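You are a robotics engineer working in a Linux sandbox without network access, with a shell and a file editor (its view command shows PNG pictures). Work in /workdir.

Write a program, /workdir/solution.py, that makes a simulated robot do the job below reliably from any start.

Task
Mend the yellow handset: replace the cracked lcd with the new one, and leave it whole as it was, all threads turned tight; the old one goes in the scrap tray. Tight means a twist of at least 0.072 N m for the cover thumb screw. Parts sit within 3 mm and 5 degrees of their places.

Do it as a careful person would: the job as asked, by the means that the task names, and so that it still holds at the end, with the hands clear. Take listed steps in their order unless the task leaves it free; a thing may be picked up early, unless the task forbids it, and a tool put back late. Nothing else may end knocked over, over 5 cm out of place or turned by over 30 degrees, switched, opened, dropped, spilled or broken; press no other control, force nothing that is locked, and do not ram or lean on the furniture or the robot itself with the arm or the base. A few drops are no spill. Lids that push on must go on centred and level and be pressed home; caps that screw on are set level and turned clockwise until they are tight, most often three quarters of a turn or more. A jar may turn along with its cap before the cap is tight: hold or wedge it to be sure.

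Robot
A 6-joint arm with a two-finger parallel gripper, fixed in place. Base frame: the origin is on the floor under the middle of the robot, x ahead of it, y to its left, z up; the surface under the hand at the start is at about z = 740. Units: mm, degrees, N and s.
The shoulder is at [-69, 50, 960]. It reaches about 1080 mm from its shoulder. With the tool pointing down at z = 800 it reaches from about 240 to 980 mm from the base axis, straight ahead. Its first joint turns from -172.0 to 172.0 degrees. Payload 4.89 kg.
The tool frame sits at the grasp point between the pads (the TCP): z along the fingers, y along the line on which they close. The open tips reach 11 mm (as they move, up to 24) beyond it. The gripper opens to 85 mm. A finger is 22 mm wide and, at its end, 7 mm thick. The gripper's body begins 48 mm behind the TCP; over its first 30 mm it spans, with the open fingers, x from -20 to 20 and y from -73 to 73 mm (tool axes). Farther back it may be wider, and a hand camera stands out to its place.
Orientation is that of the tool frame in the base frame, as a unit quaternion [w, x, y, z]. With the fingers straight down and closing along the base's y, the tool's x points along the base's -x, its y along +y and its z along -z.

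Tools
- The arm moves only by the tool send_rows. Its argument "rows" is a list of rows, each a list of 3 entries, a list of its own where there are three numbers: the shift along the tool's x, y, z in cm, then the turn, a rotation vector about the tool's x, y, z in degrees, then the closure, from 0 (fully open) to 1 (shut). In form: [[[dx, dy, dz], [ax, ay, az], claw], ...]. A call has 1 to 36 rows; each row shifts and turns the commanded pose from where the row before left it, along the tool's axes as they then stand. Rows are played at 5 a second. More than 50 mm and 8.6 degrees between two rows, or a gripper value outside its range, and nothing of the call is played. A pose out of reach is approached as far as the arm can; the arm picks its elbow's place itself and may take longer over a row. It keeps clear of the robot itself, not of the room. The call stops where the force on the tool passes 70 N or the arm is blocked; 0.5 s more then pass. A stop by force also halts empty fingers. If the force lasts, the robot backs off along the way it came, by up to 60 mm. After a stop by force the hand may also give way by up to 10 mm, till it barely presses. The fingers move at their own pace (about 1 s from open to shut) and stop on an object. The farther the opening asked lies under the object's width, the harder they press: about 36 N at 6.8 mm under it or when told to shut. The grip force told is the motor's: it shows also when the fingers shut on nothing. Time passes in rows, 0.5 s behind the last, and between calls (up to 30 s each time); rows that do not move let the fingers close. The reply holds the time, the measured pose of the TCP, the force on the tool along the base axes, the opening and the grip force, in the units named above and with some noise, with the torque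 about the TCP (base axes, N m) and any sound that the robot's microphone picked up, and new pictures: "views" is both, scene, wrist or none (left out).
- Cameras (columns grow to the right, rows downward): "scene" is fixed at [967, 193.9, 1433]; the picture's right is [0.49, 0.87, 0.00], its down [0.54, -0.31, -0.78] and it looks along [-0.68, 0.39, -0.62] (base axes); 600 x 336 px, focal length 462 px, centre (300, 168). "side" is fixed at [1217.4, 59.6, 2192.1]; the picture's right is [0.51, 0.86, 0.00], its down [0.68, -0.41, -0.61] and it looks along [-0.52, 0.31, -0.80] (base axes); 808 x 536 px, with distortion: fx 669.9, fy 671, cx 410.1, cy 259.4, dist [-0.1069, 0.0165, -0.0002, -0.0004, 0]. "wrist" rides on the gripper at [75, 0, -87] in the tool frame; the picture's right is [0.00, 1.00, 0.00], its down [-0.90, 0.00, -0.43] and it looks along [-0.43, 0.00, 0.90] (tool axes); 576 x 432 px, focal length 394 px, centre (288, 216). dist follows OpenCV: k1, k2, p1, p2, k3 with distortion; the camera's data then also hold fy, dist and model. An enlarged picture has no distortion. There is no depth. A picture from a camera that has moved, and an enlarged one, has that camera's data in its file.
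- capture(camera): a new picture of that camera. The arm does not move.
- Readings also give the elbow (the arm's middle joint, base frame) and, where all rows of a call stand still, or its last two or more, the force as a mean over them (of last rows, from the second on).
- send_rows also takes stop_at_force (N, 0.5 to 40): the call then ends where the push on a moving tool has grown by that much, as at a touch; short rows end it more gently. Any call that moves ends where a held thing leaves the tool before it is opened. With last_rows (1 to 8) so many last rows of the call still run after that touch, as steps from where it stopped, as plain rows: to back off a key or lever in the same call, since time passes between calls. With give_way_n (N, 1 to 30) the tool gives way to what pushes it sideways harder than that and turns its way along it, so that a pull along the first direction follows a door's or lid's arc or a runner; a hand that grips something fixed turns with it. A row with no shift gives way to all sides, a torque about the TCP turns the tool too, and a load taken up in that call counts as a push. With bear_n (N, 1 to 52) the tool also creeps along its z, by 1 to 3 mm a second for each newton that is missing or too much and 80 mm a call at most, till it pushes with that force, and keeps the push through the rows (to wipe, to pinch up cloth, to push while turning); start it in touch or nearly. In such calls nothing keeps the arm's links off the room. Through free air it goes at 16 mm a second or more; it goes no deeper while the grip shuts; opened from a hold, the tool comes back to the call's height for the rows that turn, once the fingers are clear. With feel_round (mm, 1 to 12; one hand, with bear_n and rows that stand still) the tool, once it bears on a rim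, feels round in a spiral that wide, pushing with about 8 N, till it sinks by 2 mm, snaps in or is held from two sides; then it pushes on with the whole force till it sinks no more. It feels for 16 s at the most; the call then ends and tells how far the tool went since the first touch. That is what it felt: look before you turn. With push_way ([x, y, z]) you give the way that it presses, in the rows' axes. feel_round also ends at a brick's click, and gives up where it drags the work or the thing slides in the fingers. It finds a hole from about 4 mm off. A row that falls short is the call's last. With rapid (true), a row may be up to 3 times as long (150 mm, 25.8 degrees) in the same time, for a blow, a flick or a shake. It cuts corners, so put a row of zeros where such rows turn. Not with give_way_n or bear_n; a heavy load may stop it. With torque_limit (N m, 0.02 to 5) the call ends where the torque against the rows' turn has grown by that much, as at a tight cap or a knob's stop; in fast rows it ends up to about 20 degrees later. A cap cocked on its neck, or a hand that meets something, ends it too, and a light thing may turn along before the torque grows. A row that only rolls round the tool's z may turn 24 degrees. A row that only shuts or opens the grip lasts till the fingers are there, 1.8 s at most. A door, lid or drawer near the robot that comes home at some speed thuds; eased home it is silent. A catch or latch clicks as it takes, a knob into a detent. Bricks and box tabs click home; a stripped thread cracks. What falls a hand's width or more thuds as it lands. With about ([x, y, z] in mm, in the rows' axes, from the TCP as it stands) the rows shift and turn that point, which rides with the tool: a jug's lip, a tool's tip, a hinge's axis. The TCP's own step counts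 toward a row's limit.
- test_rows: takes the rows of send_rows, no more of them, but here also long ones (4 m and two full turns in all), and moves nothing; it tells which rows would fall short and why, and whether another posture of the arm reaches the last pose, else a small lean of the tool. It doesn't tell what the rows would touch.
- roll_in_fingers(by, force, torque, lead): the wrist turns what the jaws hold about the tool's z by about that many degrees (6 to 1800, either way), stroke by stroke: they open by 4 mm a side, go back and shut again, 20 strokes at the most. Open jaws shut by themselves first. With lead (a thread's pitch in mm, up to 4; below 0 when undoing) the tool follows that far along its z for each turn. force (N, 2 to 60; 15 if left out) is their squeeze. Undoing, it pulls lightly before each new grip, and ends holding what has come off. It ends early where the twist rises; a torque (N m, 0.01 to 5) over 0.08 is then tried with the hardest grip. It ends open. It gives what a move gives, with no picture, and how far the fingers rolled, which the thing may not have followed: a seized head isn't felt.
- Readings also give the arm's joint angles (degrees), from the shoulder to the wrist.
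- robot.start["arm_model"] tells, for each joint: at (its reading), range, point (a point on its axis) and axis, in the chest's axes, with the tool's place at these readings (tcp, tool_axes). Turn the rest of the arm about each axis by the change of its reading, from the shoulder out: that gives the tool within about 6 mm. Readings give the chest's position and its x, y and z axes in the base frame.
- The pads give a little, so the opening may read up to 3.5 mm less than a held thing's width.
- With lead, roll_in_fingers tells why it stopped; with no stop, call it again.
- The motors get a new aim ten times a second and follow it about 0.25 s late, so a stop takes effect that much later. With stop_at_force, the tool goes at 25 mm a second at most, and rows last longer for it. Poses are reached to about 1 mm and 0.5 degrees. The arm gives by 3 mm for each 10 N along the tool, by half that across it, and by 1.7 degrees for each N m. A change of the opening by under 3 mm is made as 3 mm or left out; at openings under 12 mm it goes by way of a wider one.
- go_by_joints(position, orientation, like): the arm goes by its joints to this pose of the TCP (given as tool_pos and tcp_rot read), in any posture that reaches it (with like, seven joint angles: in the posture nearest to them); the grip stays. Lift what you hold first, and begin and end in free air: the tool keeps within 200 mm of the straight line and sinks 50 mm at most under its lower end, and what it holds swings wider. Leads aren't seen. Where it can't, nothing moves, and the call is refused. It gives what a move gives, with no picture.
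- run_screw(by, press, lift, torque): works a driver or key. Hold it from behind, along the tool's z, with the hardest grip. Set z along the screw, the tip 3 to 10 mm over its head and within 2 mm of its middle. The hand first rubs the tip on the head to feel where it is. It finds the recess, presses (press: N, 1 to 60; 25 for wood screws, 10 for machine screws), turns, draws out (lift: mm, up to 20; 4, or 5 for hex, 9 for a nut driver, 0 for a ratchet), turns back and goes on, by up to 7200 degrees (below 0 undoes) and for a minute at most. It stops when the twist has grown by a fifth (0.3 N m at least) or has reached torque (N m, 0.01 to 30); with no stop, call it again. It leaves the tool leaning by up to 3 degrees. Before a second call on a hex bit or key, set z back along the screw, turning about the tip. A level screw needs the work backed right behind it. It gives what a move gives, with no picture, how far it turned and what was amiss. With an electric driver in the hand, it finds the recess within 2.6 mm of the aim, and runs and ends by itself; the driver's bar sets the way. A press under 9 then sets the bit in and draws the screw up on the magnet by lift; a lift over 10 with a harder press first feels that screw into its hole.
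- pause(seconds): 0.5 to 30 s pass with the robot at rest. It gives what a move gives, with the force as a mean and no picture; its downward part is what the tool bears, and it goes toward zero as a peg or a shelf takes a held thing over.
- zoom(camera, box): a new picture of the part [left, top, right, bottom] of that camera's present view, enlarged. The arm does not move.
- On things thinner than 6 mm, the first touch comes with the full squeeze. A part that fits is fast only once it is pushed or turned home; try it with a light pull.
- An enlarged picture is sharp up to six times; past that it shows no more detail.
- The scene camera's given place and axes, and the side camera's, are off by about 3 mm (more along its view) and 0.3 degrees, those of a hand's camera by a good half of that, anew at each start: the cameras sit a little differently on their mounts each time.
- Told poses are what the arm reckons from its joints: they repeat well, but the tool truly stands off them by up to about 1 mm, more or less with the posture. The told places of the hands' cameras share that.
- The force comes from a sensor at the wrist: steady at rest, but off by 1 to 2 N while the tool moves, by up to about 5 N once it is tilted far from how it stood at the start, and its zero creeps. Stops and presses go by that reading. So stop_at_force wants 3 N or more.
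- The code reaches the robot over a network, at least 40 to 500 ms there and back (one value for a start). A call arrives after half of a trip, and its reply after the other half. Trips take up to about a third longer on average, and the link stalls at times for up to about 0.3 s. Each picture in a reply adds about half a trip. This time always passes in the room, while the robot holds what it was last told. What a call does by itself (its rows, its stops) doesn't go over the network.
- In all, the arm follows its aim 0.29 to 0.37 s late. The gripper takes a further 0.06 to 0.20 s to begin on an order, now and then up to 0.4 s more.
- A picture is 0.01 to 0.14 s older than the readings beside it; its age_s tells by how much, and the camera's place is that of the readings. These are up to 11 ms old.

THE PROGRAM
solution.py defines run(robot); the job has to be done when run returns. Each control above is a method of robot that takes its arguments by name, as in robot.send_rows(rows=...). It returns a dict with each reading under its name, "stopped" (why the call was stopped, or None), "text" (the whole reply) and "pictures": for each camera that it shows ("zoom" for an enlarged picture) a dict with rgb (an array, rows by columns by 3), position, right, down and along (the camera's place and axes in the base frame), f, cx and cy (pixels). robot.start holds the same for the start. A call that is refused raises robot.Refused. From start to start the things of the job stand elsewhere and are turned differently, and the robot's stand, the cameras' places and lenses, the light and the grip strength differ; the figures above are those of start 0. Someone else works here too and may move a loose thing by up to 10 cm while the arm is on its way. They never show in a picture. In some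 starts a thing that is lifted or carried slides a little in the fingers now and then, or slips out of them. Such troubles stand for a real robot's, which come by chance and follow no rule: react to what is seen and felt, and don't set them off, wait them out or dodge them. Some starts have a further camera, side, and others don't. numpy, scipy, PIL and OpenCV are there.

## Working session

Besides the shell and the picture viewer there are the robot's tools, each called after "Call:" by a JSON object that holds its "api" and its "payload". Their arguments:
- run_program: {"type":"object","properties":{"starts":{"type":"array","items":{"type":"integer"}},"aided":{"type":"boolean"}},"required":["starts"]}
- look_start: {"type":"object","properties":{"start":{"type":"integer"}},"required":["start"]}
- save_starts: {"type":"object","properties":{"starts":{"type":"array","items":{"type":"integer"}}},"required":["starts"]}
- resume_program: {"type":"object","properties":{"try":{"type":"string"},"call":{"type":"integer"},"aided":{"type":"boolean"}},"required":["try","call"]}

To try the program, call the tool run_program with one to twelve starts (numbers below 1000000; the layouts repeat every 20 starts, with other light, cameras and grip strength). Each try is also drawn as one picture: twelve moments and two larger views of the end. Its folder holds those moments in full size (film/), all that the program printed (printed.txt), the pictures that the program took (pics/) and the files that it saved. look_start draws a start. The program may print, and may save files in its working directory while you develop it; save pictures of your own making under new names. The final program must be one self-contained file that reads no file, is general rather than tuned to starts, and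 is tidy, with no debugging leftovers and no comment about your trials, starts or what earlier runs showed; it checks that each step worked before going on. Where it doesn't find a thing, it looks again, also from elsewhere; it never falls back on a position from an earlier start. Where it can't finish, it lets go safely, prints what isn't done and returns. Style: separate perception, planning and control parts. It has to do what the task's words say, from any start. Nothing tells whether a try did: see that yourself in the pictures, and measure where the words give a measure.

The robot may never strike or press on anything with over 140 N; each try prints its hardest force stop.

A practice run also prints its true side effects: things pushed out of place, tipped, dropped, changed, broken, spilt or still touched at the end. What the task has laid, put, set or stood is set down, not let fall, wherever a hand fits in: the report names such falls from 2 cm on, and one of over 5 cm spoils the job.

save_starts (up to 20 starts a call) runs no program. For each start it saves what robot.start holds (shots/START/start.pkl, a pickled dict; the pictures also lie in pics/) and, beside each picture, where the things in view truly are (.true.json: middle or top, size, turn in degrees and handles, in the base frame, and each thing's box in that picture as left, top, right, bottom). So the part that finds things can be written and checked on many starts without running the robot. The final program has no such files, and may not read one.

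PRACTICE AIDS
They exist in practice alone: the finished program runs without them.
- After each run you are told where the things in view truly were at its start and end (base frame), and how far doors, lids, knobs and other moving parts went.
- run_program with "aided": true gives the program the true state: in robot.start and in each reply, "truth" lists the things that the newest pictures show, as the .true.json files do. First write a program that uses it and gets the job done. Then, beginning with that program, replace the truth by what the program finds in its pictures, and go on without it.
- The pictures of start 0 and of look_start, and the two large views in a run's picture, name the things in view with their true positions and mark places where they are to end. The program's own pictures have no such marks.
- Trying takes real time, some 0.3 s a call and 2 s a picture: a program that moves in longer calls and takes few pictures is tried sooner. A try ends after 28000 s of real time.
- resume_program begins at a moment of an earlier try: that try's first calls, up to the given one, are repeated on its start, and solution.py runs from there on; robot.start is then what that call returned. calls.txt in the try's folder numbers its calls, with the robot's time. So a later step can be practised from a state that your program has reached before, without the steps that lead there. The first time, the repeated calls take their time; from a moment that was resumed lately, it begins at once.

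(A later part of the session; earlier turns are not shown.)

```bash
cd /workdir && cat dev/src/f_job.py | head -420
```

```text
# ======================================================================================
# The job
# ======================================================================================

NOMINAL_TABLE = 740.0
SURVEY_POINTS = ((-120, -30), (170, -10), (0, -130), (-220, 60), (290, 40), (0, 110), (200, -160), (-200, -160))

ROLL_LIMIT = 165.0      # of the last joint, either way
TIGHT = 0.072           # N m


class Hands:
    """Finding, picking up and setting down: the skills that the steps of the job share."""

    def __init__(self, robot):
        self.arm = Arm(robot)
        self.kinematics = self.arm.kinematics
        self.cameras = Cameras(robot, self.arm)
        self.bench = None
        self.load = None    # the thing in the fingers
        self.held = None    # its pose in the tool's frame

    # ---- getting about

    def lowest_point(self, tool):
        points = hand_points(self.arm.gap)
        if self.load:
            points = np.r_[points, apply(self.held, self.load.hull)]
        return apply(tool, points)[:, 2].min()

    def travel(self, target):
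        """Go to a pose, over everything that stands along the way."""
        start = self.arm.aim
        radius = 50 if self.load and self.load.size[0] < 70 else 80
        floor = self.bench.ceiling(start, target, radius, self.load) + (HEADROOM if self.load else 20)
        ends = [raised(pose, max(0.0, floor - self.lowest_point(pose))) for pose in (start, target)]
        self.arm.go(*ends, target, pace=STEADY if self.load else BRISK)

    def clear_above(self, tool):
        """The pose straight above this one at which the hand and its load pass over all near it."""
        radius = 50 if self.load and self.load.size[0] < 70 else 80
        floor = self.bench.ceiling(tool, tool, radius, self.load) + HEADROOM
        return raised(tool, max(0.0, floor - self.lowest_point(tool)))

    def look_at(self, point, height, yaw, sideways=0.0):
        tool = plan_look(self.kinematics, point, height, yaw, sideways, self.bench)
        if tool is None:
            return None
        if not self.load:
            self.arm.claw = 0.0
        self.travel(tool)
        return self.cameras.view()

    def along_handset(self):
        """The yaw along the handset that leaves the last joint the most room."""
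        def roll(yaw):
            joints = self.kinematics.solve(level(apply(self.bench.handset, (0, 0, 100)), yaw) @ DOWN)
            return np.inf if joints is None else abs(joints[6]) + (yaw != yaws[0]) * 120
        yaws = [yaw_of(self.bench.handset) + turn for turn in (0, 180)]
        return min(yaws, key=roll)

    # ---- finding

    def spot_things(self, view, things, centre, radius):
        """Note roughly where those of the things lie that the view shows."""
        found = []
        for thing in things:
            for pose in search(view, thing, (*centre[:2], self.bench.table), radius):
                if thing in FITTINGS:
                    checked = best_fit(thing, [pose], [view], SAME_PLANE)
                    pose = checked and checked.pose
                if pose is not None and self.bench.within_workplace(pose):
                    self.bench.poses[thing] = pose
                    found.append(thing)
                    break
        return found

    def survey(self, wanted, least=1):
        """Look over the bench from above, from one place after another, till the wanted
        things are seen."""
        missing = set(wanted)
        for count, (x, y) in enumerate(SURVEY_POINTS):
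            if count >= least and not missing:
                break
            point = apply(self.bench.handset, (x, y, 0))
            view = self.look_at(point, 280, self.along_handset())
            if view is not None:
                self.bench.note_bare_table(view)
                unknown = {thing for thing in FITTINGS if thing not in self.bench.poses}
                missing -= set(self.spot_things(view, missing | unknown, point, 300))

    def look_closely(self, thing, pose):
        """Views of a thing from its left and from its right."""
        yaw = self.along_handset()
        if thing not in FITTINGS:
            yaw = min((yaw_of(pose) + turn for turn in (0, 180)), key=lambda other: abs(wrap(other - yaw)))
        views = [self.look_at(apply(pose, (0, 0, thing.face)), 105, yaw, side) for side in (-40, 40)]
        return [view for view in views if view is not None]

    def measure(self, thing, guess):
        """Look closely for a thing at or near the guess; its pose, or None."""
        views = self.look_closely(thing, guess)
        if not views:
            return None
        slack = SAME_PLANE if thing in FITTINGS else ANY_POSE
        found = fit(thing, guess, views, slack)
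        if merit(found) > 0.8 and max(offset(thing, found.pose, guess)) < 4:
            return self.come_to_rest(thing, found.pose, views)
        for rough in [pose for view in views for pose in search(view, thing, place_of(guess), 130, least=0.4)][:4]:
            if np.linalg.norm(rough[:2, 3] - guess[:2, 3]) > 15:
                views, guess = self.look_closely(thing, rough) or views, rough
            guesses = [rough] if thing in FITTINGS else stereo_guesses(thing, rough, self.bench.table, views)
            found = best_fit(thing, guesses, views, slack)
            if found is not None:
                return self.come_to_rest(thing, found.pose, views)
        return None

    def come_to_rest(self, thing, pose, views):
        """A thing that is found as good as flat in its seat or on the table is taken to be just
        that. The loose things next to it are measured anew, as they may be in the fingers' way."""
        if thing in FITTINGS:
            return pose
        centre = (*pose[:2, 3], self.bench.table)
        for other in (SHORT_REST, STAND, TRAY):
            guesses = [guess for view in views for guess in search(view, other, centre, 100, least=0.45)]
            known = self.bench.poses.get(other)
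            if known is not None and np.linalg.norm(place_of(known) - centre) < 100:
                guesses.append(known)
            found = best_fit(other, guesses, views, SAME_PLANE)
            if found is not None:
                self.bench.poses[other] = found.pose
        for height, within in ((self.bench.seat(thing)[2, 3], FLUSH), (self.bench.table, 2 * FLUSH)):
            if offset(thing, pose, laid_flat(pose, height))[1] < within:
                return fit(thing, laid_flat(pose, height), views, SAME_PLANE).pose
        return pose

    def locate(self, thing):
        """Where a thing is now: it is sought where it was last seen, then all over the bench."""
        for _ in range(3):
            if thing in self.bench.poses:
                pose = self.measure(thing, self.bench.poses[thing])
                if pose is not None:
                    self.bench.poses[thing] = pose
                    return pose
                del self.bench.poses[thing]
            self.survey([thing])
        raise Failure(f"the {thing.name} is not to be found")

    def confirm(self, thing):
        """One more look from where the hand is, since loose things may get moved."""
        found = fit(thing, self.bench.poses[thing], [self.cameras.view()], SAME_PLANE)
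        if found.support < 0.55 or offset(thing, found.pose, self.bench.poses[thing])[0] > 4:
            raise Setback(f"the {thing.name} is no longer where it was")
        self.bench.poses[thing] = found.pose
        return found.pose

    def feel_height(self, expected):
        """From above, touch what is expected at a height with the fingertips; its height, or None."""
        arm, reach = self.arm, tip_reach(PROBE_GAP)
        arm.claw = 1 - PROBE_GAP / FULL_GAP
        arm.go(at_height(arm.aim, expected + reach + 14))
        touched = arm.lower_to(expected + reach - 8, force=3.5, creep=20)
        height = arm.tool[2, 3] - reach
        arm.rise(HOVER)
        return height if touched else None

    # ---- picking up and setting down

    def take_hold(self, thing, grip, tool, squeeze=7, within=2.5):
        """From straight behind a tool pose, bring the open fingers there and shut them."""
        arm = self.arm
        arm.go(tool @ shift(z=-14), pace=2 * SLOW, within=CLOSELY)
        arm.feel(14 * tool[:3, 2], force=4)
        if place_of(inv(arm.tool) @ tool)[2] > 2.0:
            raise Setback(f"the fingers met something on their way to the {thing.name}")
        if not arm.grasp(grip.width, squeeze, within):
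            raise Setback(f"the fingers did not get hold of the {thing.name}")
        x, _, z = place_of(inv(arm.tool) @ tool)
        return shift(x, 0, z) @ inv(grip.tool)

    def pick(self, thing, grip):
        self.arm.claw = 1 - grip.opening / FULL_GAP
        self.travel(self.bench.poses[thing] @ grip.tool @ shift(z=-HOVER))
        self.held = self.take_hold(thing, grip, self.confirm(thing) @ grip.tool)
        self.load = thing
        self.lift_clear()
        self.check_load()

    def lift_clear(self):
        if not self.arm.draw_up_to(self.clear_above(self.arm.aim)[2, 3]):
            name = self.load.name
            self.arm.lower_to(self.arm.aim[2, 3] - 30, force=4, creep=30)
            self.let_go()
            raise Setback(f"the {name} is caught")

    def check_load(self):
        """See how the load lies in the fingers now."""
        if self.load not in SCREWS:
            self.held = fit_held(self.load, self.held, self.cameras.view())

    def carry_over(self, place):
        """Bring the load to right above a place; returns the tool pose that puts it there."""
        self.travel(self.clear_above(place @ inv(self.held)))
        self.check_load()
        return place @ inv(self.held)

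    def let_go(self):
        """Open the fingers, note where the load stays behind, and draw the hand away."""
        arm = self.arm
        if self.load:
            self.bench.poses[self.load] = arm.tool @ self.held
        self.load = None
        arm.jaws(min(FULL_GAP, arm.gap + 11))
        arm.go(arm.aim @ shift(z=-HOVER), pace=STEADY / 2)

    def set_down(self, place):
        """Lower the load at a place till it, or the fingers, rest on the floor there."""
        arm, thing = self.arm, self.load
        floor = self.bench.table if thing in SCREWS else place[2, 3]
        tool = self.carry_over(place)
        arm.go(self.clear_above(tool), pace=SLOW)
        height = tool[2, 3] + floor - self.lowest_point(tool)
        arm.lower_to(height - 5, force=3.5, creep=11)
        if arm.tool[2, 3] > height + 3.5:
            self.lift_clear()
            return False
        self.let_go()
        if thing not in SCREWS:
            self.bench.poses[thing] = laid_flat(self.bench.poses[thing], floor)
        return True

    def lay_on_table(self):
        """Set the load down on a free spot: a flat thing level, a screw as it is held."""
        lie = self.held if self.load not in SCREWS else shift(*place_of(self.held)) @ DOWN
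        for _ in range(4):
            spot = self.bench.plan_spot(self.load, lie, self.arm.tool @ lie)
            if self.set_down(spot @ inv(lie) @ self.held):
                return
            self.bench.note_obstacle(spot, self.load.size[0] / 2)
        raise Failure(f"the {self.load.name} cannot be set down")

    def draw_free(self, thing):
        """Press the fingertips lightly on a thing and draw it away from what hems it in."""
        arm, plan = self.arm, self.bench.plan_drag(thing, self.along_handset())
        if plan is None:
            return
        tool, way = plan
        arm.claw = 1 - PROBE_GAP / FULL_GAP
        self.travel(raised(tool, HOVER))
        if arm.lower_to(tool[2, 3] - 10, force=3.5, creep=25):
            arm.press(5, way)
            self.bench.poses[thing] = shift(*way) @ self.bench.poses[thing]
        arm.rise(HOVER)

    def pick_anyhow(self, thing):
        grip = self.bench.plan_grip(thing, self.bench.poses[thing], self.along_handset())
        if grip is None:
            self.draw_free(thing)
            raise Setback(f"there was no room for the fingers at the {thing.name}")
        self.pick(thing, grip)

    def move_to_table(self, thing):
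        self.pick_anyhow(thing)
        self.lay_on_table()


class Repair(Hands):
    """The steps of the job. Each one looks first, so that it can be begun again."""

    def __init__(self, robot):
        super().__init__(robot)
        self.stowed = set()     # the screws that are in the stand

    def steps(self):
        yield "finding the handset", self.find_handset
        yield "looking over the bench", self.look_over_bench
        for screw in SCREWS:
            yield "taking out a thumb screw", lambda: self.take_out_screw(screw)
        for thing in LAYERS:
            yield f"taking off the {thing.name}", lambda: self.lay_aside(thing)
        yield "scrapping the old LCD", self.scrap_old_lcd
        for thing in (NEW_LCD, *reversed(LAYERS)):
            yield f"fitting the {thing.name}", lambda: self.put_in(thing)
        for screw in SCREWS:
            yield "putting in a thumb screw", lambda: self.put_in_screw(screw)

    # ---- before the work

    def handset_candidates(self):
        """Places where the cameras see something like the back cover; pictures of it are among them."""
        centre = (300, 450, NOMINAL_TABLE + COVER.seat[2])
        for camera in self.cameras.fixed + ["wrist"]:
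            yield from search(self.cameras.view(camera), COVER, centre, 650, least=0.5)
        for bearing in range(0, 121, 30):
            point = apply(spin(z=bearing), (680, 0, centre[2]))
            self.arm.go(plan_look(self.kinematics, point, 300, bearing))
            yield from search(self.cameras.view(), COVER, point, 300, least=0.5)

    def find_handset(self):
        arm = self.arm
        arm.claw = 0.0
        arm.rise(max(0.0, NOMINAL_TABLE + 310 - arm.aim[2, 3]))
        for rough in self.handset_candidates():
            high = plan_look(self.kinematics, place_of(rough), 280, self.kinematics.bearing(rough))
            if high is None:
                continue
            arm.go(high)
            view = self.cameras.view()
            found = best_fit(COVER, search(view, COVER, place_of(rough), 80), [view], LEVEL)
            if found is not None:
                self.cameras.tint = view.tint
                return self.measure_handset(found.pose)
        raise Setback("the handset is not to be seen")

    def measure_handset(self, cover):
        """See the cover from three sides and feel its height. This also shows how the camera
        truly sits on the wrist."""
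        views, poses = [], []
        for roll in (90, 0, -90):
            self.arm.go(self.kinematics.with_roll(apply(cover, (0, 0, 110)), roll))
            views.append(self.cameras.view())
            found = best_fit(COVER, search(views[-1], COVER, place_of(cover), 20), views[-1:], LEVEL)
            if found is None:
                raise Setback("the back cover cannot be measured")
            poses.append(found.pose)
        top = self.feel_height(poses[0][2, 3] + COVER.size[2])
        if top is None:
            raise Setback("the back cover is not at the height where it was seen")
        cover, correction = calibrate(COVER, laid_flat(poses[0], top - COVER.size[2]), poses, views)
        self.cameras.mount = self.cameras.mount @ correction
        self.bench = Bench(self.kinematics, laid_flat(cover, cover[2, 3] - COVER.seat[2]))

    def look_over_bench(self):
        """Find the loose things; a new LCD that lies in the way is put down on its own."""
        self.survey([TRAY, NEW_LCD], least=3)
        pose = self.locate(NEW_LCD)
        stand = self.bench.poses.get(STAND)
        if stand is None or self.bench.on_jig(NEW_LCD) or np.linalg.norm(stand[:2, 3] - pose[:2, 3]) < 75:
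            self.move_to_table(NEW_LCD)

    # ---- the layers of the handset

    def lay_aside(self, thing):
        self.locate(thing)
        if self.bench.on_jig(thing) or tilt_of(self.bench.poses[thing]) > 2:
            self.move_to_table(thing)
        self.press_home()

    def press_home(self):
        """If the handset was pulled out of the jig's clips, press it back by its posts."""
        arm = self.arm
        for post in POSTS * arm.popped:
            arm.claw = 1.0
            self.travel(level(apply(self.bench.handset, (post, 0, POST_TOP + HOVER + 10)), self.along_handset()) @ DOWN)
            if arm.lower_to(arm.aim[2, 3] - HOVER, force=3.5, creep=20):
                arm.press(25)
            arm.rise(HOVER)
        arm.popped = False

    def scrap_old_lcd(self):
        self.locate(TRAY)
        if self.bench.in_tray(self.locate(OLD_LCD)):
            return
        self.pick_anyhow(OLD_LCD)
        if not self.set_down(self.bench.plan_scrap_place(self.held, yaw_of(self.arm.tool @ self.held))):
            raise Setback("the old LCD met something above the tray's floor")
        if not self.bench.in_tray(self.locate(OLD_LCD)):
            raise Setback("the old LCD is not in the tray")

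    def put_in(self, thing):
        seat = self.bench.seat(thing)
        if self.bench.in_seat(thing, self.locate(thing)):
            return
        grip = self.bench.plan_grip(thing, self.bench.poses[thing], self.along_handset(), to_seat=True)
        if grip is None:
            self.move_to_table(thing)
            raise Setback(f"the {thing.name} had to be laid flat first")
        self.pick(thing, grip)
        self.insert(seat)
        self.let_go()
        if not self.bench.in_seat(thing, self.locate(thing)):
            raise Setback(f"the {thing.name} is not down in its seat")

    def insert(self, place):
        """Feel the load into a place that it fits closely."""
        for turn in (0, 0.4, -0.4):
            if self.arm.feel_in(self.carry_over(place @ spin(z=turn))):
                return
            self.lift_clear()
        raise Setback(f"the {self.load.name} does not go into its place")

    # ---- the thumb screws

    def upright(self, point, roll):
        """A screw's pose with its tip at a point, such that the usual grip on it has the last
        joint at the given angle."""
        grip = usual_grip(SCREWS[0], 0).tool
        return self.kinematics.with_roll(point + place_of(grip), roll) @ inv(grip)

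    def grip_screw(self, screw, point, roll):
        grip = usual_grip(screw, 0)
        tool = self.upright(point, roll) @ grip.tool
        self.arm.claw = 1 - grip.opening / FULL_GAP
        self.travel(raised(tool, HOVER))
        self.held = self.take_hold(screw, grip, tool)

    def release_screw(self, screw, roll):
        """Let go of a screw that stands in a hole, and turn the last joint to an angle."""
        self.arm.jaws(usual_grip(screw, 0).opening)
        self.arm.roll_to(roll)

    def regrip_screw(self, screw):
        if not self.arm.grasp(screw.size[1], squeeze=screw.size[1]):
            raise Setback("the fingers did not get hold of the screw")
        self.held = shift(x=-self.held[0, 3]) @ self.held

    def on_post(self, screw):
        return self.load is not screw and self.bench.in_seat(screw, self.bench.poses[screw], height=2 * SCREW_TRAVEL)

    def feel_screw(self, screw, roll):
```

```bash
cd /workdir && sed -n 421,700p dev/src/f_job.py
```

```text
        """Touch the head of a screw on its post; how much higher it stands than when tight."""
        seat = self.bench.seat(screw)
        top = apply(seat, (0, 0, screw.size[2]))
        self.travel(self.kinematics.with_roll(top + (0, 0, 45), roll))
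        height = self.feel_height(top[2])
        if height is None:
            raise Failure("a thumb screw is missing from its post")
        self.bench.poses[screw] = raised(seat, height - top[2])
        return height - top[2]

    def screwed_out(self, screw):
        """How much higher the screw in the fingers stands than when tight."""
        return (self.arm.aim @ self.held)[2, 3] - self.bench.seat(screw)[2, 3]

    def hole(self, screw):
        """Where the tip of a screw is when it stands in its hole of the stand."""
        stand = self.bench.poses[STAND]
        along = STAND_HOLES[SCREWS.index(screw)] * np.sign(stand[:3, 0] @ self.bench.handset[:3, 0])
        return apply(stand, (along, 0, STAND.size[2] - SCREW_SHANK))

    def unscrew(self, screw):
        arm = self.arm
        self.feel_screw(screw, ROLL_LIMIT)
        self.grip_screw(screw, place_of(self.bench.poses[screw]), ROLL_LIMIT)
        for _ in range(12):
            threaded = self.screwed_out(screw) < SCREW_TRAVEL - 0.5
            arm.roll_to(-ROLL_LIMIT, lead=SCREW_PITCH * threaded)
            if not threaded:
                turned = arm.aim
                if not arm.feel((0, 0, 3.5), force=4.5):
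                    self.load = screw
                    return self.lift_clear()
                arm.follow([turned])
            self.release_screw(screw, ROLL_LIMIT)
            self.regrip_screw(screw)
        raise Failure("a thumb screw does not come off its thread")

    def stow_screw(self, screw):
        """Put the screw in the fingers into its hole of the stand."""
        self.carry_over(self.upright(self.hole(screw), -140))
        self.confirm(STAND)
        self.insert(self.upright(self.hole(screw), -140))
        self.let_go()
        self.stowed.add(screw)

    def take_out_screw(self, screw):
        self.locate(STAND)
        if self.on_post(screw):
            self.unscrew(screw)
        if self.load is screw:
            self.stow_screw(screw)
        else:
            self.retrieve(screw)

    def fetch_screw(self, screw):
        """Take a screw from the stand. Two grips at right angles centre it in the fingers."""
        if screw not in self.stowed:
            self.retrieve(screw)
        self.locate(STAND)
        self.stowed.remove(screw)
        self.grip_screw(screw, self.hole(screw), -50)
        self.release_screw(screw, -140)
        self.regrip_screw(screw)
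        self.load = screw
        self.lift_clear()

    def put_in_screw(self, screw):
        seat = self.bench.seat(screw)
        if self.on_post(screw):
            self.feel_screw(screw, -ROLL_LIMIT)
            self.grip_screw(screw, place_of(self.bench.poses[screw]), -ROLL_LIMIT)
        else:
            if self.load is not screw:
                self.fetch_screw(screw)
            self.insert(self.upright(apply(seat, (0, 0, SCREW_TRAVEL)), -ROLL_LIMIT))
            self.load, self.bench.poses[screw] = None, raised(seat, SCREW_TRAVEL)
        self.run_down(screw)
        self.tighten(screw)
        self.let_go()
        if self.feel_screw(screw, self.arm.joints[6]) > 1.3:
            self.unscrew(screw)
            raise Setback("the screw got tight before it was down")

    def centre_on_post(self, screw):
        line = shift(*self.bench.seat(screw)[:2, 3] - self.arm.aim[:2, 3]) @ self.arm.aim
        self.arm.go(line, within=CLOSELY)

    def run_down(self, screw):
        """Turn the screw in till it begins to bear."""
        for stroke in range(12):
            if self.arm.roll_to(ROLL_LIMIT, lead=SCREW_PITCH * (self.screwed_out(screw) > 0), torque_limit=0.07):
                return
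            self.release_screw(screw, -ROLL_LIMIT)
            if stroke == 0:
                self.centre_on_post(screw)
            self.regrip_screw(screw)
        raise Setback("the screw turns without getting tight")

    def tighten(self, screw):
        """Turn on in small steps till the twist stays, also with the wrist at rest."""
        arm = self.arm
        self.release_screw(screw, -100)
        self.centre_on_post(screw)
        idle = arm.resting_twist()
        self.regrip_screw(screw)
        twists = [0.0, 0.0]
        for _ in range(25):
            arm.roll_to(arm.joints[6] + 8)
            twists.append(arm.twist - idle)
            if min(twists[-1], np.median(twists[-3:])) >= 1.4 * TIGHT:
                return
        if np.mean(twists[-8:]) < TIGHT:
            raise Setback("the screw does not get tight")

    # ---- a thumb screw that has fallen

    def sight_screws(self, screw, radius, yaw):
        """Go over the bench piece by piece, outward from where a screw was last known to be,
        and yield the places where its head seems to be."""
        bench = self.bench
        last = level(apply(bench.poses[screw], (0, 0, SCREW_HEAD)), yaw_of(bench.handset))
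        ticks = np.arange(-radius, radius + 1, 50)
        pieces = [bench.resting_places(screw, point, 26)
                  for point in apply(last, sorted(lattice(ticks, ticks, [0]), key=np.linalg.norm))
                  if bench.within_workplace(shift(*point))]
        while pieces:
            view = self.look_at(pieces[0].mean(0), 190, yaw)
            shown = [i for i, places in enumerate(pieces) if view is not None and view.shows(places, 7)]
            sightings = []
            for i in shown:
                sightings.append(seek_screw(self.cameras.enlarged(view, pieces[i], 12), pieces[i]))
                if sightings[-1].score > 0.66:
                    break
            pieces = [places for i, places in enumerate(pieces) if i and i not in shown[:len(sightings)]]
            sightings.sort(key=lambda sighting: -sighting.score)
            yield from (sighting.centre for sighting in sightings if sighting.score > 0.53)

    def measure_screw(self, screw, head):
        """Look closely at a place; the pose of the screw whose head is there, or None."""
        views = []
        for turn, side in ((0, -40), (0, 40), (90, 0)):
            view = self.look_at(head, 90, self.along_handset() + turn, side)
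            if view is not None:
                views.append(self.cameras.enlarged(view, head[None], 20))
        score, pose = fit_screw(views, head) if len(views) > 1 else (0.0, None)
        return self.bench.settled(screw, pose) if score > 0.61 else None

    def find_screw(self, screw):
        for radius, turn in ((100, 0), (200, 90), (400, 0), (400, -90)):
            for head in self.sight_screws(screw, radius, self.along_handset() + turn):
                pose = self.measure_screw(screw, head)
                if pose is not None:
                    self.bench.poses[screw] = pose
                    return pose
        raise Failure("a thumb screw has fallen and is not to be found")

    def pick_fallen(self, screw, grip, within):
        tool = self.bench.poses[screw] @ grip.tool
        self.arm.claw = 1 - grip.opening / FULL_GAP
        self.travel(tool @ shift(z=-HOVER))
        self.held = self.take_hold(screw, grip, tool, grip.width, within)
        self.load = screw
        self.lift_clear()

    def retrieve(self, screw):
        """Find a screw that has fallen, and turn it up step by step till it stands in its hole."""
        bench = self.bench
        for _ in range(10):
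            self.locate(STAND)
            pose, hole = self.find_screw(screw), self.hole(screw)
            if slant_of(pose) < 15 and np.linalg.norm(place_of(pose) - hole) < 3:
                bench.poses[screw] = shift(*hole)
                self.stowed.add(screw)
                return
            plan = bench.plan_turn(screw, hole)
            if plan is None:
                grip = bench.plan_plain_grip(screw)
                if grip is None:
                    raise Failure("there is no room for the fingers at a fallen thumb screw")
                self.pick_fallen(screw, grip, within=grip.width - 7)
                self.lay_on_table()
                continue
            bench.poses[screw], grip, place = plan
            self.pick_fallen(screw, grip, within=2.5)
            if slant_of(place) > 1:
                self.set_down(place)
            else:
                self.insert(place)
                self.let_go()
        raise Failure("a fallen thumb screw cannot be stood up again")

    # ---- when a step goes wrong

    def make_safe(self):
        """Get the hand clear of the work, and set down what it holds, unless that is a screw
        in line with the fingers."""
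        if self.load and self.arm.holding:
            self.lift_clear()
            if self.load not in SCREWS or slant_of(self.held) < 178 or abs(self.held[0, 3]) > 2:
                self.lay_on_table()
            return
        if self.load:
            self.bench.poses[self.load] = laid_flat(self.arm.tool @ self.held, self.bench.table)
            self.load = None
        with suppress(Setback):
            self.let_go()

    def persist(self, name, step):
        for attempt in range(10):
            try:
                if attempt:
                    self.make_safe()
                return step()
            except Setback as trouble:
                print(f"While {name}: {trouble}.")
        raise Failure("it went wrong again and again")

    def withdraw(self):
        """Leave the work with empty fingers, whatever state it is in."""
        with suppress(Failure, Setback):
            self.make_safe()
        with suppress(Setback):
            if self.load:
                self.arm.lower_to(self.bench.table, force=4, creep=60)
                self.let_go()
        with suppress(Setback):
            self.arm.rise(80)


def run(robot):
    repair = Repair(robot)
    for name, step in repair.steps():
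        try:
            repair.persist(name, step)
        except (Failure, robot.Refused) as trouble:
            print(f"Not done, from {name} on: {trouble}.")
            break
    else:
        print("The handset is mended.")
    repair.withdraw()
```

```bash
cd /workdir && cat dev/src/c_perception.py
```

```text
# ======================================================================================
# Perception
# ======================================================================================

Fit = namedtuple("Fit", "pose support seen")

# How far a fit may stray from its first guess: three shifts, three turns in the thing's frame.
SAME_PLANE = (20, 20, 0.02, 0.01, 0.01, 20)
LEVEL = (20, 20, 4, 0.3, 0.3, 20)
ANY_POSE = (20, 20, 20, 30, 30, 20)


def chroma(rgb):
    logs = np.log(rgb + 8.0)
    return logs[..., [0, 2]] - logs[..., [1]]


def table_tint(rgb):
    """The table's colour, as ratios to green, in a picture that shows much of it."""
    soft = cv2.blur(rgb, (5, 5))[::3, ::3].reshape(-1, 3).astype(np.float32)
    tints = chroma(soft[soft[:, 1] > 50])
    tint = np.array([0.08, -0.21])
    for radius in (0.12, 0.1, 0.07, 0.05, 0.04):
        near = np.linalg.norm(tints - tint, axis=1) < radius
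        if near.any():
            tint = np.median(tints[near], axis=0)
    return tint


def camera_pose(picture):
    pose = shift(*picture["position"])
    axes = np.array([picture["right"], picture["down"], picture["along"]], float).T
    pose[:3, :3] = Rotation.from_matrix(axes).as_matrix()
    return pose


class View:
    """A picture, balanced so that the table is grey, with the camera that took it."""

    def __init__(self, picture, pose, tint):
        self.pose, self.tint = pose, tint
        self.tool = None    # for the hand's camera: where the tool was
        self.focal = np.array([picture["f"], picture.get("fy") or picture["f"]])
        self.centre = np.array([picture["cx"], picture["cy"]]) - 0.5
        dist = picture.get("dist")
        self.radial = (0, 0, 0) if dist is None else (dist[0], dist[1], dist[4])
        gains = np.exp(-np.array([tint[0], 0, tint[1]]))
        balanced = (picture["rgb"] + 8.0) * gains - 8.0
        self.rgb = cv2.GaussianBlur(balanced.clip(0).astype(np.float32), (0, 0), 0.8)
        self.clear = np.zeros(self.rgb.shape[:2], np.uint8)
        self.clear[2:-2, 2:-2] = 1

    def project(self, points, camera=None):
        camera = self.pose if camera is None else camera
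        local = (points - camera[:3, 3]) @ camera[:3, :3]
        flat = local[..., :2] / np.maximum(local[..., 2:], 1.0)
        r2 = np.minimum((flat ** 2).sum(-1, keepdims=True), 1.5)
        k1, k2, k3 = self.radial
        pixels = flat * (1 + r2 * (k1 + r2 * (k2 + r2 * k3))) * self.focal + self.centre
        return pixels.clip(-3000, 3000)

    def shows(self, points, margin):
        """Whether all the points are in sight, with a level margin around them."""
        corners = lattice([-margin, margin], [-margin, margin], [0])
        return bool(self.sample(self.clear, points + corners[:, None]).all())

    def hide_fingers(self, gap):
        sections = finger_sections(gap)
        for side in (1, -1):
            rings = [lattice([-half - 1, half + 1], [side * (inner - 1.5), side * (outer + 3)], [z + 1])
                     for z, half, inner, outer in sections]
            for lower, upper in zip(rings, rings[1:]):
                pixels = self.project(apply(self.tool, np.r_[lower, upper]))
                cv2.fillConvexPoly(self.clear, cv2.convexHull(pixels.round().astype(np.int32)), 0)

    def sample(self, image, points, how=cv2.INTER_NEAREST):
        """The image at a two-dimensional array of points in the base frame; 0 outside."""
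        return cv2.remap(image, self.project(points).astype(np.float32), None, how)

    @cached_property
    def colours(self):
        """The colour class of each pixel; 0 where the picture is hidden."""
        a, b = np.moveaxis(chroma(self.rgb), -1, 0)
        light = self.rgb[..., 1]
        tan = (np.hypot(a, b) < 0.085) & (self.clear > 0) & (light > 35)
        table = np.median(light[tan]) if tan.mean() > 0.02 else np.median(light)
        rules = [(self.clear == 0, 0),
                 ((a > 0.55) | ((a > 0.3) & (b > 0.05)), RED),
                 ((b < -0.3) & (a > -0.15) & (a < 0.27) & (a < -0.4 * b), YELLOW),
                 ((a > 0.1) & (b < 0.05), ORANGE),
                 ((a < -0.18) & (b < 0.07), GREEN),
                 ((b > 0.38) & (a + b > -0.1), BLUE),
                 (a < -0.28, CYAN),
                 (tan & (light > 0.4 * table), TABLE),
                 (light < 0.55 * table, DARK),
                 ((b - a > 0.1) & (b < 0.38), GREY)]
        return np.select(*zip(*rules), OTHER).astype(np.uint16)


def search(view, thing, centre, radius, most=3, least=0.6):
    """Level poses within radius of centre (at its height) where the thing's colours match."""
    step = 2.0
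    inner = int(radius / step)
    outer = inner + int((np.hypot(*thing.size[:2]) / 2 + 32) / step)
    ticks = np.arange(-outer, outer + 1) * step
    grid = lattice(ticks, ticks, [thing.face]).reshape(len(ticks), len(ticks), 3)
    from_above = view.sample(view.colours, grid + centre)
    window = np.arange(-inner, inner + 1) * step
    within = np.hypot(window[:, None], window) <= radius
    found = []
    for yaw in range(0, 360, 6):
        frame = level(centre, yaw)
        turning = cv2.getRotationMatrix2D((outer, outer), -yaw, 1.0)
        colours = cv2.warpAffine(from_above, turning, from_above.shape, flags=cv2.INTER_NEAREST)
        score = 0.0
        for classes, rectangles in thing.patches:
            sums = cv2.integral((colours & classes > 0).astype(np.uint8))
            hits = area = 0
            for bounds in rectangles:
                x0, x1, y0, y1 = np.round(np.array(bounds) / step).astype(int) + (0, 1, 0, 1)
                at = [[sums[outer - inner + x:outer + inner + x + 1, outer - inner + y:outer + inner + y + 1]
                       for y in (y0, y1)] for x in (x0, x1)]
                hits = hits + at[1][1] - at[1][0] - at[0][1] + at[0][0]
                area += (x1 - x0) * (y1 - y0)
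            score = score + np.log(hits.astype(np.float32) / area + 0.01)
        score = np.exp(score / len(thing.patches)) * within
        for _ in range(most):
            i, j = np.unravel_index(score.argmax(), score.shape)
            found.append((score[i, j], frame @ shift(window[i], window[j])))
            score[max(0, i - 15):i + 15, max(0, j - 15):j + 15] = 0
    best, apart = [], 0.7 * thing.size[0]
    for score, pose in sorted(found, key=lambda entry: -entry[0]):
        if score >= least and all(np.linalg.norm(place_of(pose) - place_of(p)) > apart for p in best):
            best.append(pose)
    return best[:most]


def match_edges(view, edges, pose, reach):
    """Seek the edges within reach of where the pose puts them.

    Returns the model points that were found, their pixels, the directions across them (scaled
    to give mm), and the number of points that the view could have shown.
    """
    points = apply(pose, edges.points)
    normals = edges.normals @ pose[:3, :3].T
    rays = view.pose[:3, 3] - points
    height = rays @ pose[:3, 2]
    wall_seen = edges.walls * (rays * normals).sum(1) / np.maximum(height, 1.0)
    offsets = np.linspace(-reach - 1, reach + 1, 61)
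    lines = points[:, None] + offsets[:, None] * normals[:, None]
    usable = (view.sample(view.clear, lines).min(1) > 0) & (height > 0) & (wall_seen < 0.35)

    profiles = (view.sample(view.rgb, lines, cv2.INTER_LINEAR) * edges.mixes[:, None]).sum(-1)
    pixels = view.project(points)
    along = view.project(points + np.cross(pose[:3, 2], normals)) - pixels
    across = np.c_[along[:, 1], -along[:, 0]] / (np.linalg.norm(along, axis=1, keepdims=True) + 1e-9)
    scale = ((view.project(points + normals) - pixels) * across).sum(1)
    usable &= np.abs(scale) > 0.2
    if not usable.any():
        return points[:0], pixels[:0], pixels[:0], 0

    spacing = offsets[1] - offsets[0]
    span = int(np.clip(round(1.0 / np.median(np.abs(scale[usable])) / spacing), 1, 12))
    drops = profiles[:, :-2 * span] - profiles[:, 2 * span:]
    drops = cv2.blur(drops, (span | 1, 1))
    middle = offsets[span:-span]
    peaks = np.zeros(drops.shape, bool)
    peaks[:, 1:-1] = (drops[:, 1:-1] >= drops[:, :-2]) & (drops[:, 1:-1] > drops[:, 2:])
    merit = np.sqrt(drops.clip(0)) * peaks * np.exp(-0.5 * (middle / reach) ** 2)
    rows, best = np.arange(len(points)), merit.argmax(1).clip(1, len(middle) - 2)
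    before, peak, after = (drops[rows, best + i] for i in (-1, 0, 1))
    offset = middle[best] + 0.5 * spacing * (before - after) / np.minimum(before - 2 * peak + after, -1e-6)
    found = usable & (merit.max(1) > 0) & (peak > 4.0)
    targets = view.project(points[found] + offset[found, None] * normals[found])
    return edges.points[found], targets, across[found] / scale[found, None], int(usable.sum())


def least_misses(misses, state, sigma, noise):
    """Robust Gauss-Newton steps on misses(state), with a prior of width sigma about zero."""
    for _ in range(4):
        miss = misses(state)
        slopes = np.array([misses(state + 0.01 * unit) - miss for unit in np.eye(len(state))]).T / 0.01
        weights = (noise * (1 + (miss / noise) ** 2)) ** -2
        normal = slopes.T @ (slopes * weights[:, None]) + np.diag(sigma ** -2)
        state = state - np.linalg.solve(normal, slopes.T @ (weights * miss) + state / sigma ** 2)
    return state


def edge_misses(views, matches, pose, correction=np.eye(4)):
    return np.concatenate([
        ((view.project(apply(pose, points), view.pose @ correction) - targets) * across).sum(1)
        for view, (points, targets, across, _) in zip(views, matches)])


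def fit(thing, guess, views, slack, reaches=(5, 4, 3, 2, 1.2, 0.8)):
    """Fit a thing's edges to the views. The support is the share of the edges in sight that
    were found where they belong; seen is the share of all its edges that were in sight."""
    state = np.zeros(6)
    for reach in reaches:
        matches = [match_edges(view, thing.edges, guess @ nudge(state), reach) for view in views]
        state = least_misses(lambda step: edge_misses(views, matches, guess @ nudge(step)),
                             state, np.array(slack, float), 0.4 * reach)
    pose = guess @ nudge(state)
    in_sight = sum(match[3] for match in matches)
    pixel = np.concatenate([np.linalg.norm(match[2], axis=1) for match in matches])
    agreeing = (np.abs(edge_misses(views, matches, pose)) < np.maximum(0.5, 0.8 * pixel)).sum()
    return Fit(pose, agreeing / max(in_sight, 1), in_sight / len(views) / len(thing.edges.points))


def calibrate(thing, guess, poses, views):
    """From a level thing's poses as each view saw it, find its true pose and the correction
    of the hand camera's told place that makes the views agree. The guess gives its height."""
    matches = [match_edges(view, thing.edges, pose, 0.8) for view, pose in zip(views, poses)]
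    sigma = np.array([20, 20, 0.05, 0.03, 0.03, 20, 2, 2, 3, 0.2, 0.2, 0.2])
    state = np.zeros(12)
    for noise in (10, 3, 1, 0.3):
        state = least_misses(
            lambda step: edge_misses(views, matches, guess @ nudge(step[:6]), nudge(step[6:])),
            state, sigma, noise)
    return guess @ nudge(state[:6]), nudge(state[6:])


def merit(found):
    return found.support * min(1.0, found.seen / 0.35)


def has_sticker(pose, views):
    """Whether an LCD bears the green sticker that only the new one has."""
    spot = apply(pose, lattice(np.linspace(-8, -1, 4), np.linspace(-3.5, 3.5, 4), [NEW_LCD.face]))
    return max(np.mean(view.sample(view.colours, spot[None]) == GREEN) for view in views) > 0.3


def best_fit(thing, guesses, views, slack):
    """The best of the fits from several guesses, or None if none of them is convincing."""
    if thing is COVER:
        guesses = [guess @ spin(z=turn) for guess in guesses for turn in (0, 180)]
    fits = [fit(thing, guess, views, slack) for guess in guesses]
    if thing in LCDS:
        fits = [found for found in fits if has_sticker(found.pose, views) == (thing is NEW_LCD)]
    found = max(fits, key=merit, default=None)
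    return found if found is not None and merit(found) > 0.6 else None


def offset(thing, pose, other):
    """How far the thing's corners lie apart in two poses, at most: sideways and in height."""
    apart = apply(pose, thing.corners) - apply(other, thing.corners)
    return np.hypot(apart[:, 0], apart[:, 1]).max(), np.abs(apart[:, 2]).max()


def fit_held(thing, held, view):
    """A held thing's pose in the tool's frame. It may have slid, but lies midway between the pads."""
    if thing in LCDS:       # their grey outline is easily mistaken for what lies behind it
        thing = replace(thing, edges=Edges(*(column[thing.edges.walls == 0] for column in thing.edges)))
    found = fit(thing, view.tool @ held, [view], SAME_PLANE)
    slack = (10, 0.3, 5, 0.1, 15, 0.3) if abs(held[1, 1]) > 0.7 else (0.3, 10, 5, 15, 0.1, 0.3)
    slides = [(0, 0, 0)] if found.support > 0.8 else itertools.product((0, -6, 6), (0, 4), (0, -10, 10))
    slid = max((fit(thing, view.tool @ shift(x, 0, z) @ spin(y=pitch) @ held, [view], slack)
                for x, z, pitch in slides), key=merit)
    if slid.support > max(0.75, found.support + 0.05):
        found = slid
    if found.support > 0.55:
        held = inv(view.tool) @ found.pose
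    return shift(y=-held[1, 3]) @ held


def stereo_guesses(thing, rough, table, views):
    """First guesses for a thing that may lie higher than was thought, or aslant."""
    return [guess for height, view in itertools.product((0, 7, 14, 22, 32, 42), views)
            for guess in search(view, thing, (*rough[:2, 3], table + height), 30, most=1, least=0.3)]


# A screw mirrors what is around it, so it is told by the run of its edges alone.

Sighting = namedtuple("Sighting", "score centre axis")      # of a screw's head
EDGE_BINS = 12


def edge_maps(view, scale, tolerance, sharpness):
    """For each direction, how clearly an edge runs that way within a tolerance of each pixel.
    The scale is in pixels a mm. A sharpness over 1 marks soft edges down, such as a shadow's."""
    logs = np.log(view.rgb + 8.0)
    length, width, half = 0.7 * scale, max(0.8, 0.13 * scale), int(1.8 * scale)
    y, x = np.mgrid[-half:half + 1, -half:half + 1]
    powers = []
    for angle in np.arange(EDGE_BINS) * np.pi / EDGE_BINS:
        along, across = x * np.cos(angle) + y * np.sin(angle), y * np.cos(angle) - x * np.sin(angle)
        kernel = across * np.exp(-0.5 * ((along / length) ** 2 + (across / width) ** 2))
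        powers.append(np.square(cv2.filter2D(logs, -1, kernel / np.abs(kernel).sum())).mean(-1))
    strongest = np.max(powers, axis=0)
    around = sharpness * cv2.GaussianBlur(strongest, (0, 0), length)
    clearness = powers / (np.maximum(strongest, around) + 4 * np.median(strongest) + 1e-12)
    disc = cv2.getStructuringElement(cv2.MORPH_ELLIPSE, (2 * int(tolerance * scale) + 1,) * 2)
    blur = max(0.5, 0.4 * tolerance * scale)
    return np.array([cv2.GaussianBlur(cv2.dilate(each, disc), (0, 0), blur) * view.clear for each in clearness])


def head_edges(axis, side, eye):
    """Points on the edges of a screw's head that an eye sees, each with the way its edge runs."""
    front = np.cross(side, axis)
    angles = (np.arange(20) + 0.5) * np.pi / 10
    ring = np.outer(np.cos(angles), side) + np.outer(np.sin(angles), front)
    rims = [(4.4 * end * axis + 7.4 * out, tangent) for out, tangent in zip(ring, np.cross(axis, ring))
            for end in (1, -1) if end * axis @ eye > 0.1 or out @ front > 0]
    flanks = [(along * axis + 7.4 * out, axis) for along in (-3.3, -1.1, 1.1, 3.3) for out in (side, -side)]
    knurls = [(along * axis + 7.4 * out, axis) for along in (-2, 2) for out in ring[[2, 4, 5, 7]]]
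    return rims + flanks + knurls


def shank_edges(axis, side, eye):
    """The same for as much of its shank as the head does not hide."""
    hidden = 7.4 * axis @ eye / (np.cross(side, axis) @ eye + 1e-9)
    return [(across * side - (4.5 + far) * axis, axis)
            for far in (1, 2, 3, 4, 5) if far > hidden for across in (-1.8, -0.9, 0.9, 1.8)]


def edge_scores(view, edges, centres, axes, tolerance, sharpness):
    """How clearly a narrow view shows such edges, from 0 to 1, for each axis at each centre."""
    middle = centres.mean(0)
    eye = place_of(view.pose) - middle
    distance = np.linalg.norm(eye)
    maps = edge_maps(view, view.focal[0] / distance, tolerance, sharpness)
    pixels = view.project(centres) - view.project(middle)
    limits = np.array(view.clear.shape[::-1]) - 1
    scores = np.full((len(axes), len(centres)), 0.4)
    for axis, row in zip(axes, scores):
        side = np.cross(axis, eye)
        samples = np.array(edges(axis, side / (np.linalg.norm(side) + 1e-9), eye / distance))
        if len(samples):
            at = view.project(middle + samples[:, 0])
            runs = view.project(middle + samples.sum(1)) - at
            lengths = np.linalg.norm(runs, axis=1)
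            bins = np.round(np.arctan2(runs[:, 1], runs[:, 0]) / np.pi * EDGE_BINS).astype(int) % EDGE_BINS
            x, y = np.moveaxis((pixels[:, None] + at).round().astype(int).clip(0, limits), -1, 0)
            row[:] = maps[bins, y, x] @ lengths / lengths.sum()
    return scores


def directions(slants, spacing):
    """Unit vectors at these angles from the vertical, about so many degrees apart."""
    return np.array([(np.sin(slant) * np.cos(heading), np.sin(slant) * np.sin(heading), np.cos(slant))
                     for slant in np.radians(slants)
                     for heading in np.linspace(0, 2 * np.pi, int(360 * np.sin(slant) / spacing) + 1, False)])


def best_head(views, centres, axes, tolerance):
    scores = np.mean([edge_scores(view, head_edges, centres, axes, tolerance, 2) for view in views], axis=0)
    i, j = np.unravel_index(scores.argmax(), scores.shape)
    return Sighting(scores[i, j], centres[j], axes[i])


def seek_screw(view, centres):
    """The likeliest of these places for the head of a screw that has come to rest."""
    axes, storeys = directions((0, LEANING, 90), 15), (centres[:, 2] - centres[:, 2].min()) // 14
    sightings = (best_head([view], centres[storeys == storey], axes, 0.6) for storey in set(storeys))
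    return max(sightings, key=lambda sighting: sighting.score)


def fit_screw(views, rough):
    """From close views of a place: how well a screw fits there, and its pose, with y level."""
    ticks = np.arange(-6, 6.1)
    first = best_head(views, rough + lattice(ticks, ticks, ticks), directions(range(0, 91, 10), 10), 0.5)
    axes, ticks = directions(np.arange(0, 105, 2.0), 2.5), np.arange(-1.2, 1.3, 0.2)
    axes = axes[axes @ first.axis > np.cos(np.radians(12))]
    _, centre, axis = best_head(views, first.centre + lattice(ticks, ticks, ticks), axes, 0.15)
    ways = np.array([axis, -axis])
    shanks = sum(edge_scores(view, shank_edges, centre[None], ways, 0.3, 1) for view in views)
    x, y, z = ways[shanks.argmax()]
    heading, slant = np.degrees([np.arctan2(y, x), np.arccos(z)])
    return first.score, level(centre, heading) @ spin(y=slant) @ shift(z=-SCREW_HEAD)


class Cameras:
    """Takes pictures and turns them into views."""

    def __init__(self, robot, arm):
        self.robot, self.arm = robot, arm
        pictures = robot.start["pictures"]
        self.fixed = [name for name in pictures if name != "wrist"]
        self.mount = inv(arm.tool) @ camera_pose(pictures["wrist"])     # of the hand camera
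        self.tint = None    # of the table in the hand camera, once it has seen plenty of it

    def view(self, camera="wrist"):
        if camera != "wrist":
            picture = self.robot.capture(camera=camera)["pictures"][camera]
            return View(picture, camera_pose(picture), table_tint(picture["rgb"]))
        return self.from_hand(self.arm.picture())

    def from_hand(self, picture):
        tint = table_tint(picture["rgb"]) if self.tint is None else self.tint
        view = View(picture, self.arm.tool @ self.mount, tint)
        view.tool = self.arm.tool
        view.hide_fingers(self.arm.gap)
        return view

    def enlarged(self, view, points, margin):
        """The part of the hand camera's present view that has the points in it, with a margin."""
        half = margin * view.focal[0] / np.linalg.norm(place_of(view.pose) - points.mean(0))
        pixels = view.project(points).clip(half, np.array(view.clear.shape[::-1]) - half)
        box = np.r_[pixels.min(0) - half, pixels.max(0) + half].round().astype(int).tolist()
        return self.from_hand(self.robot.zoom(camera="wrist", box=box)["pictures"]["zoom"])
```

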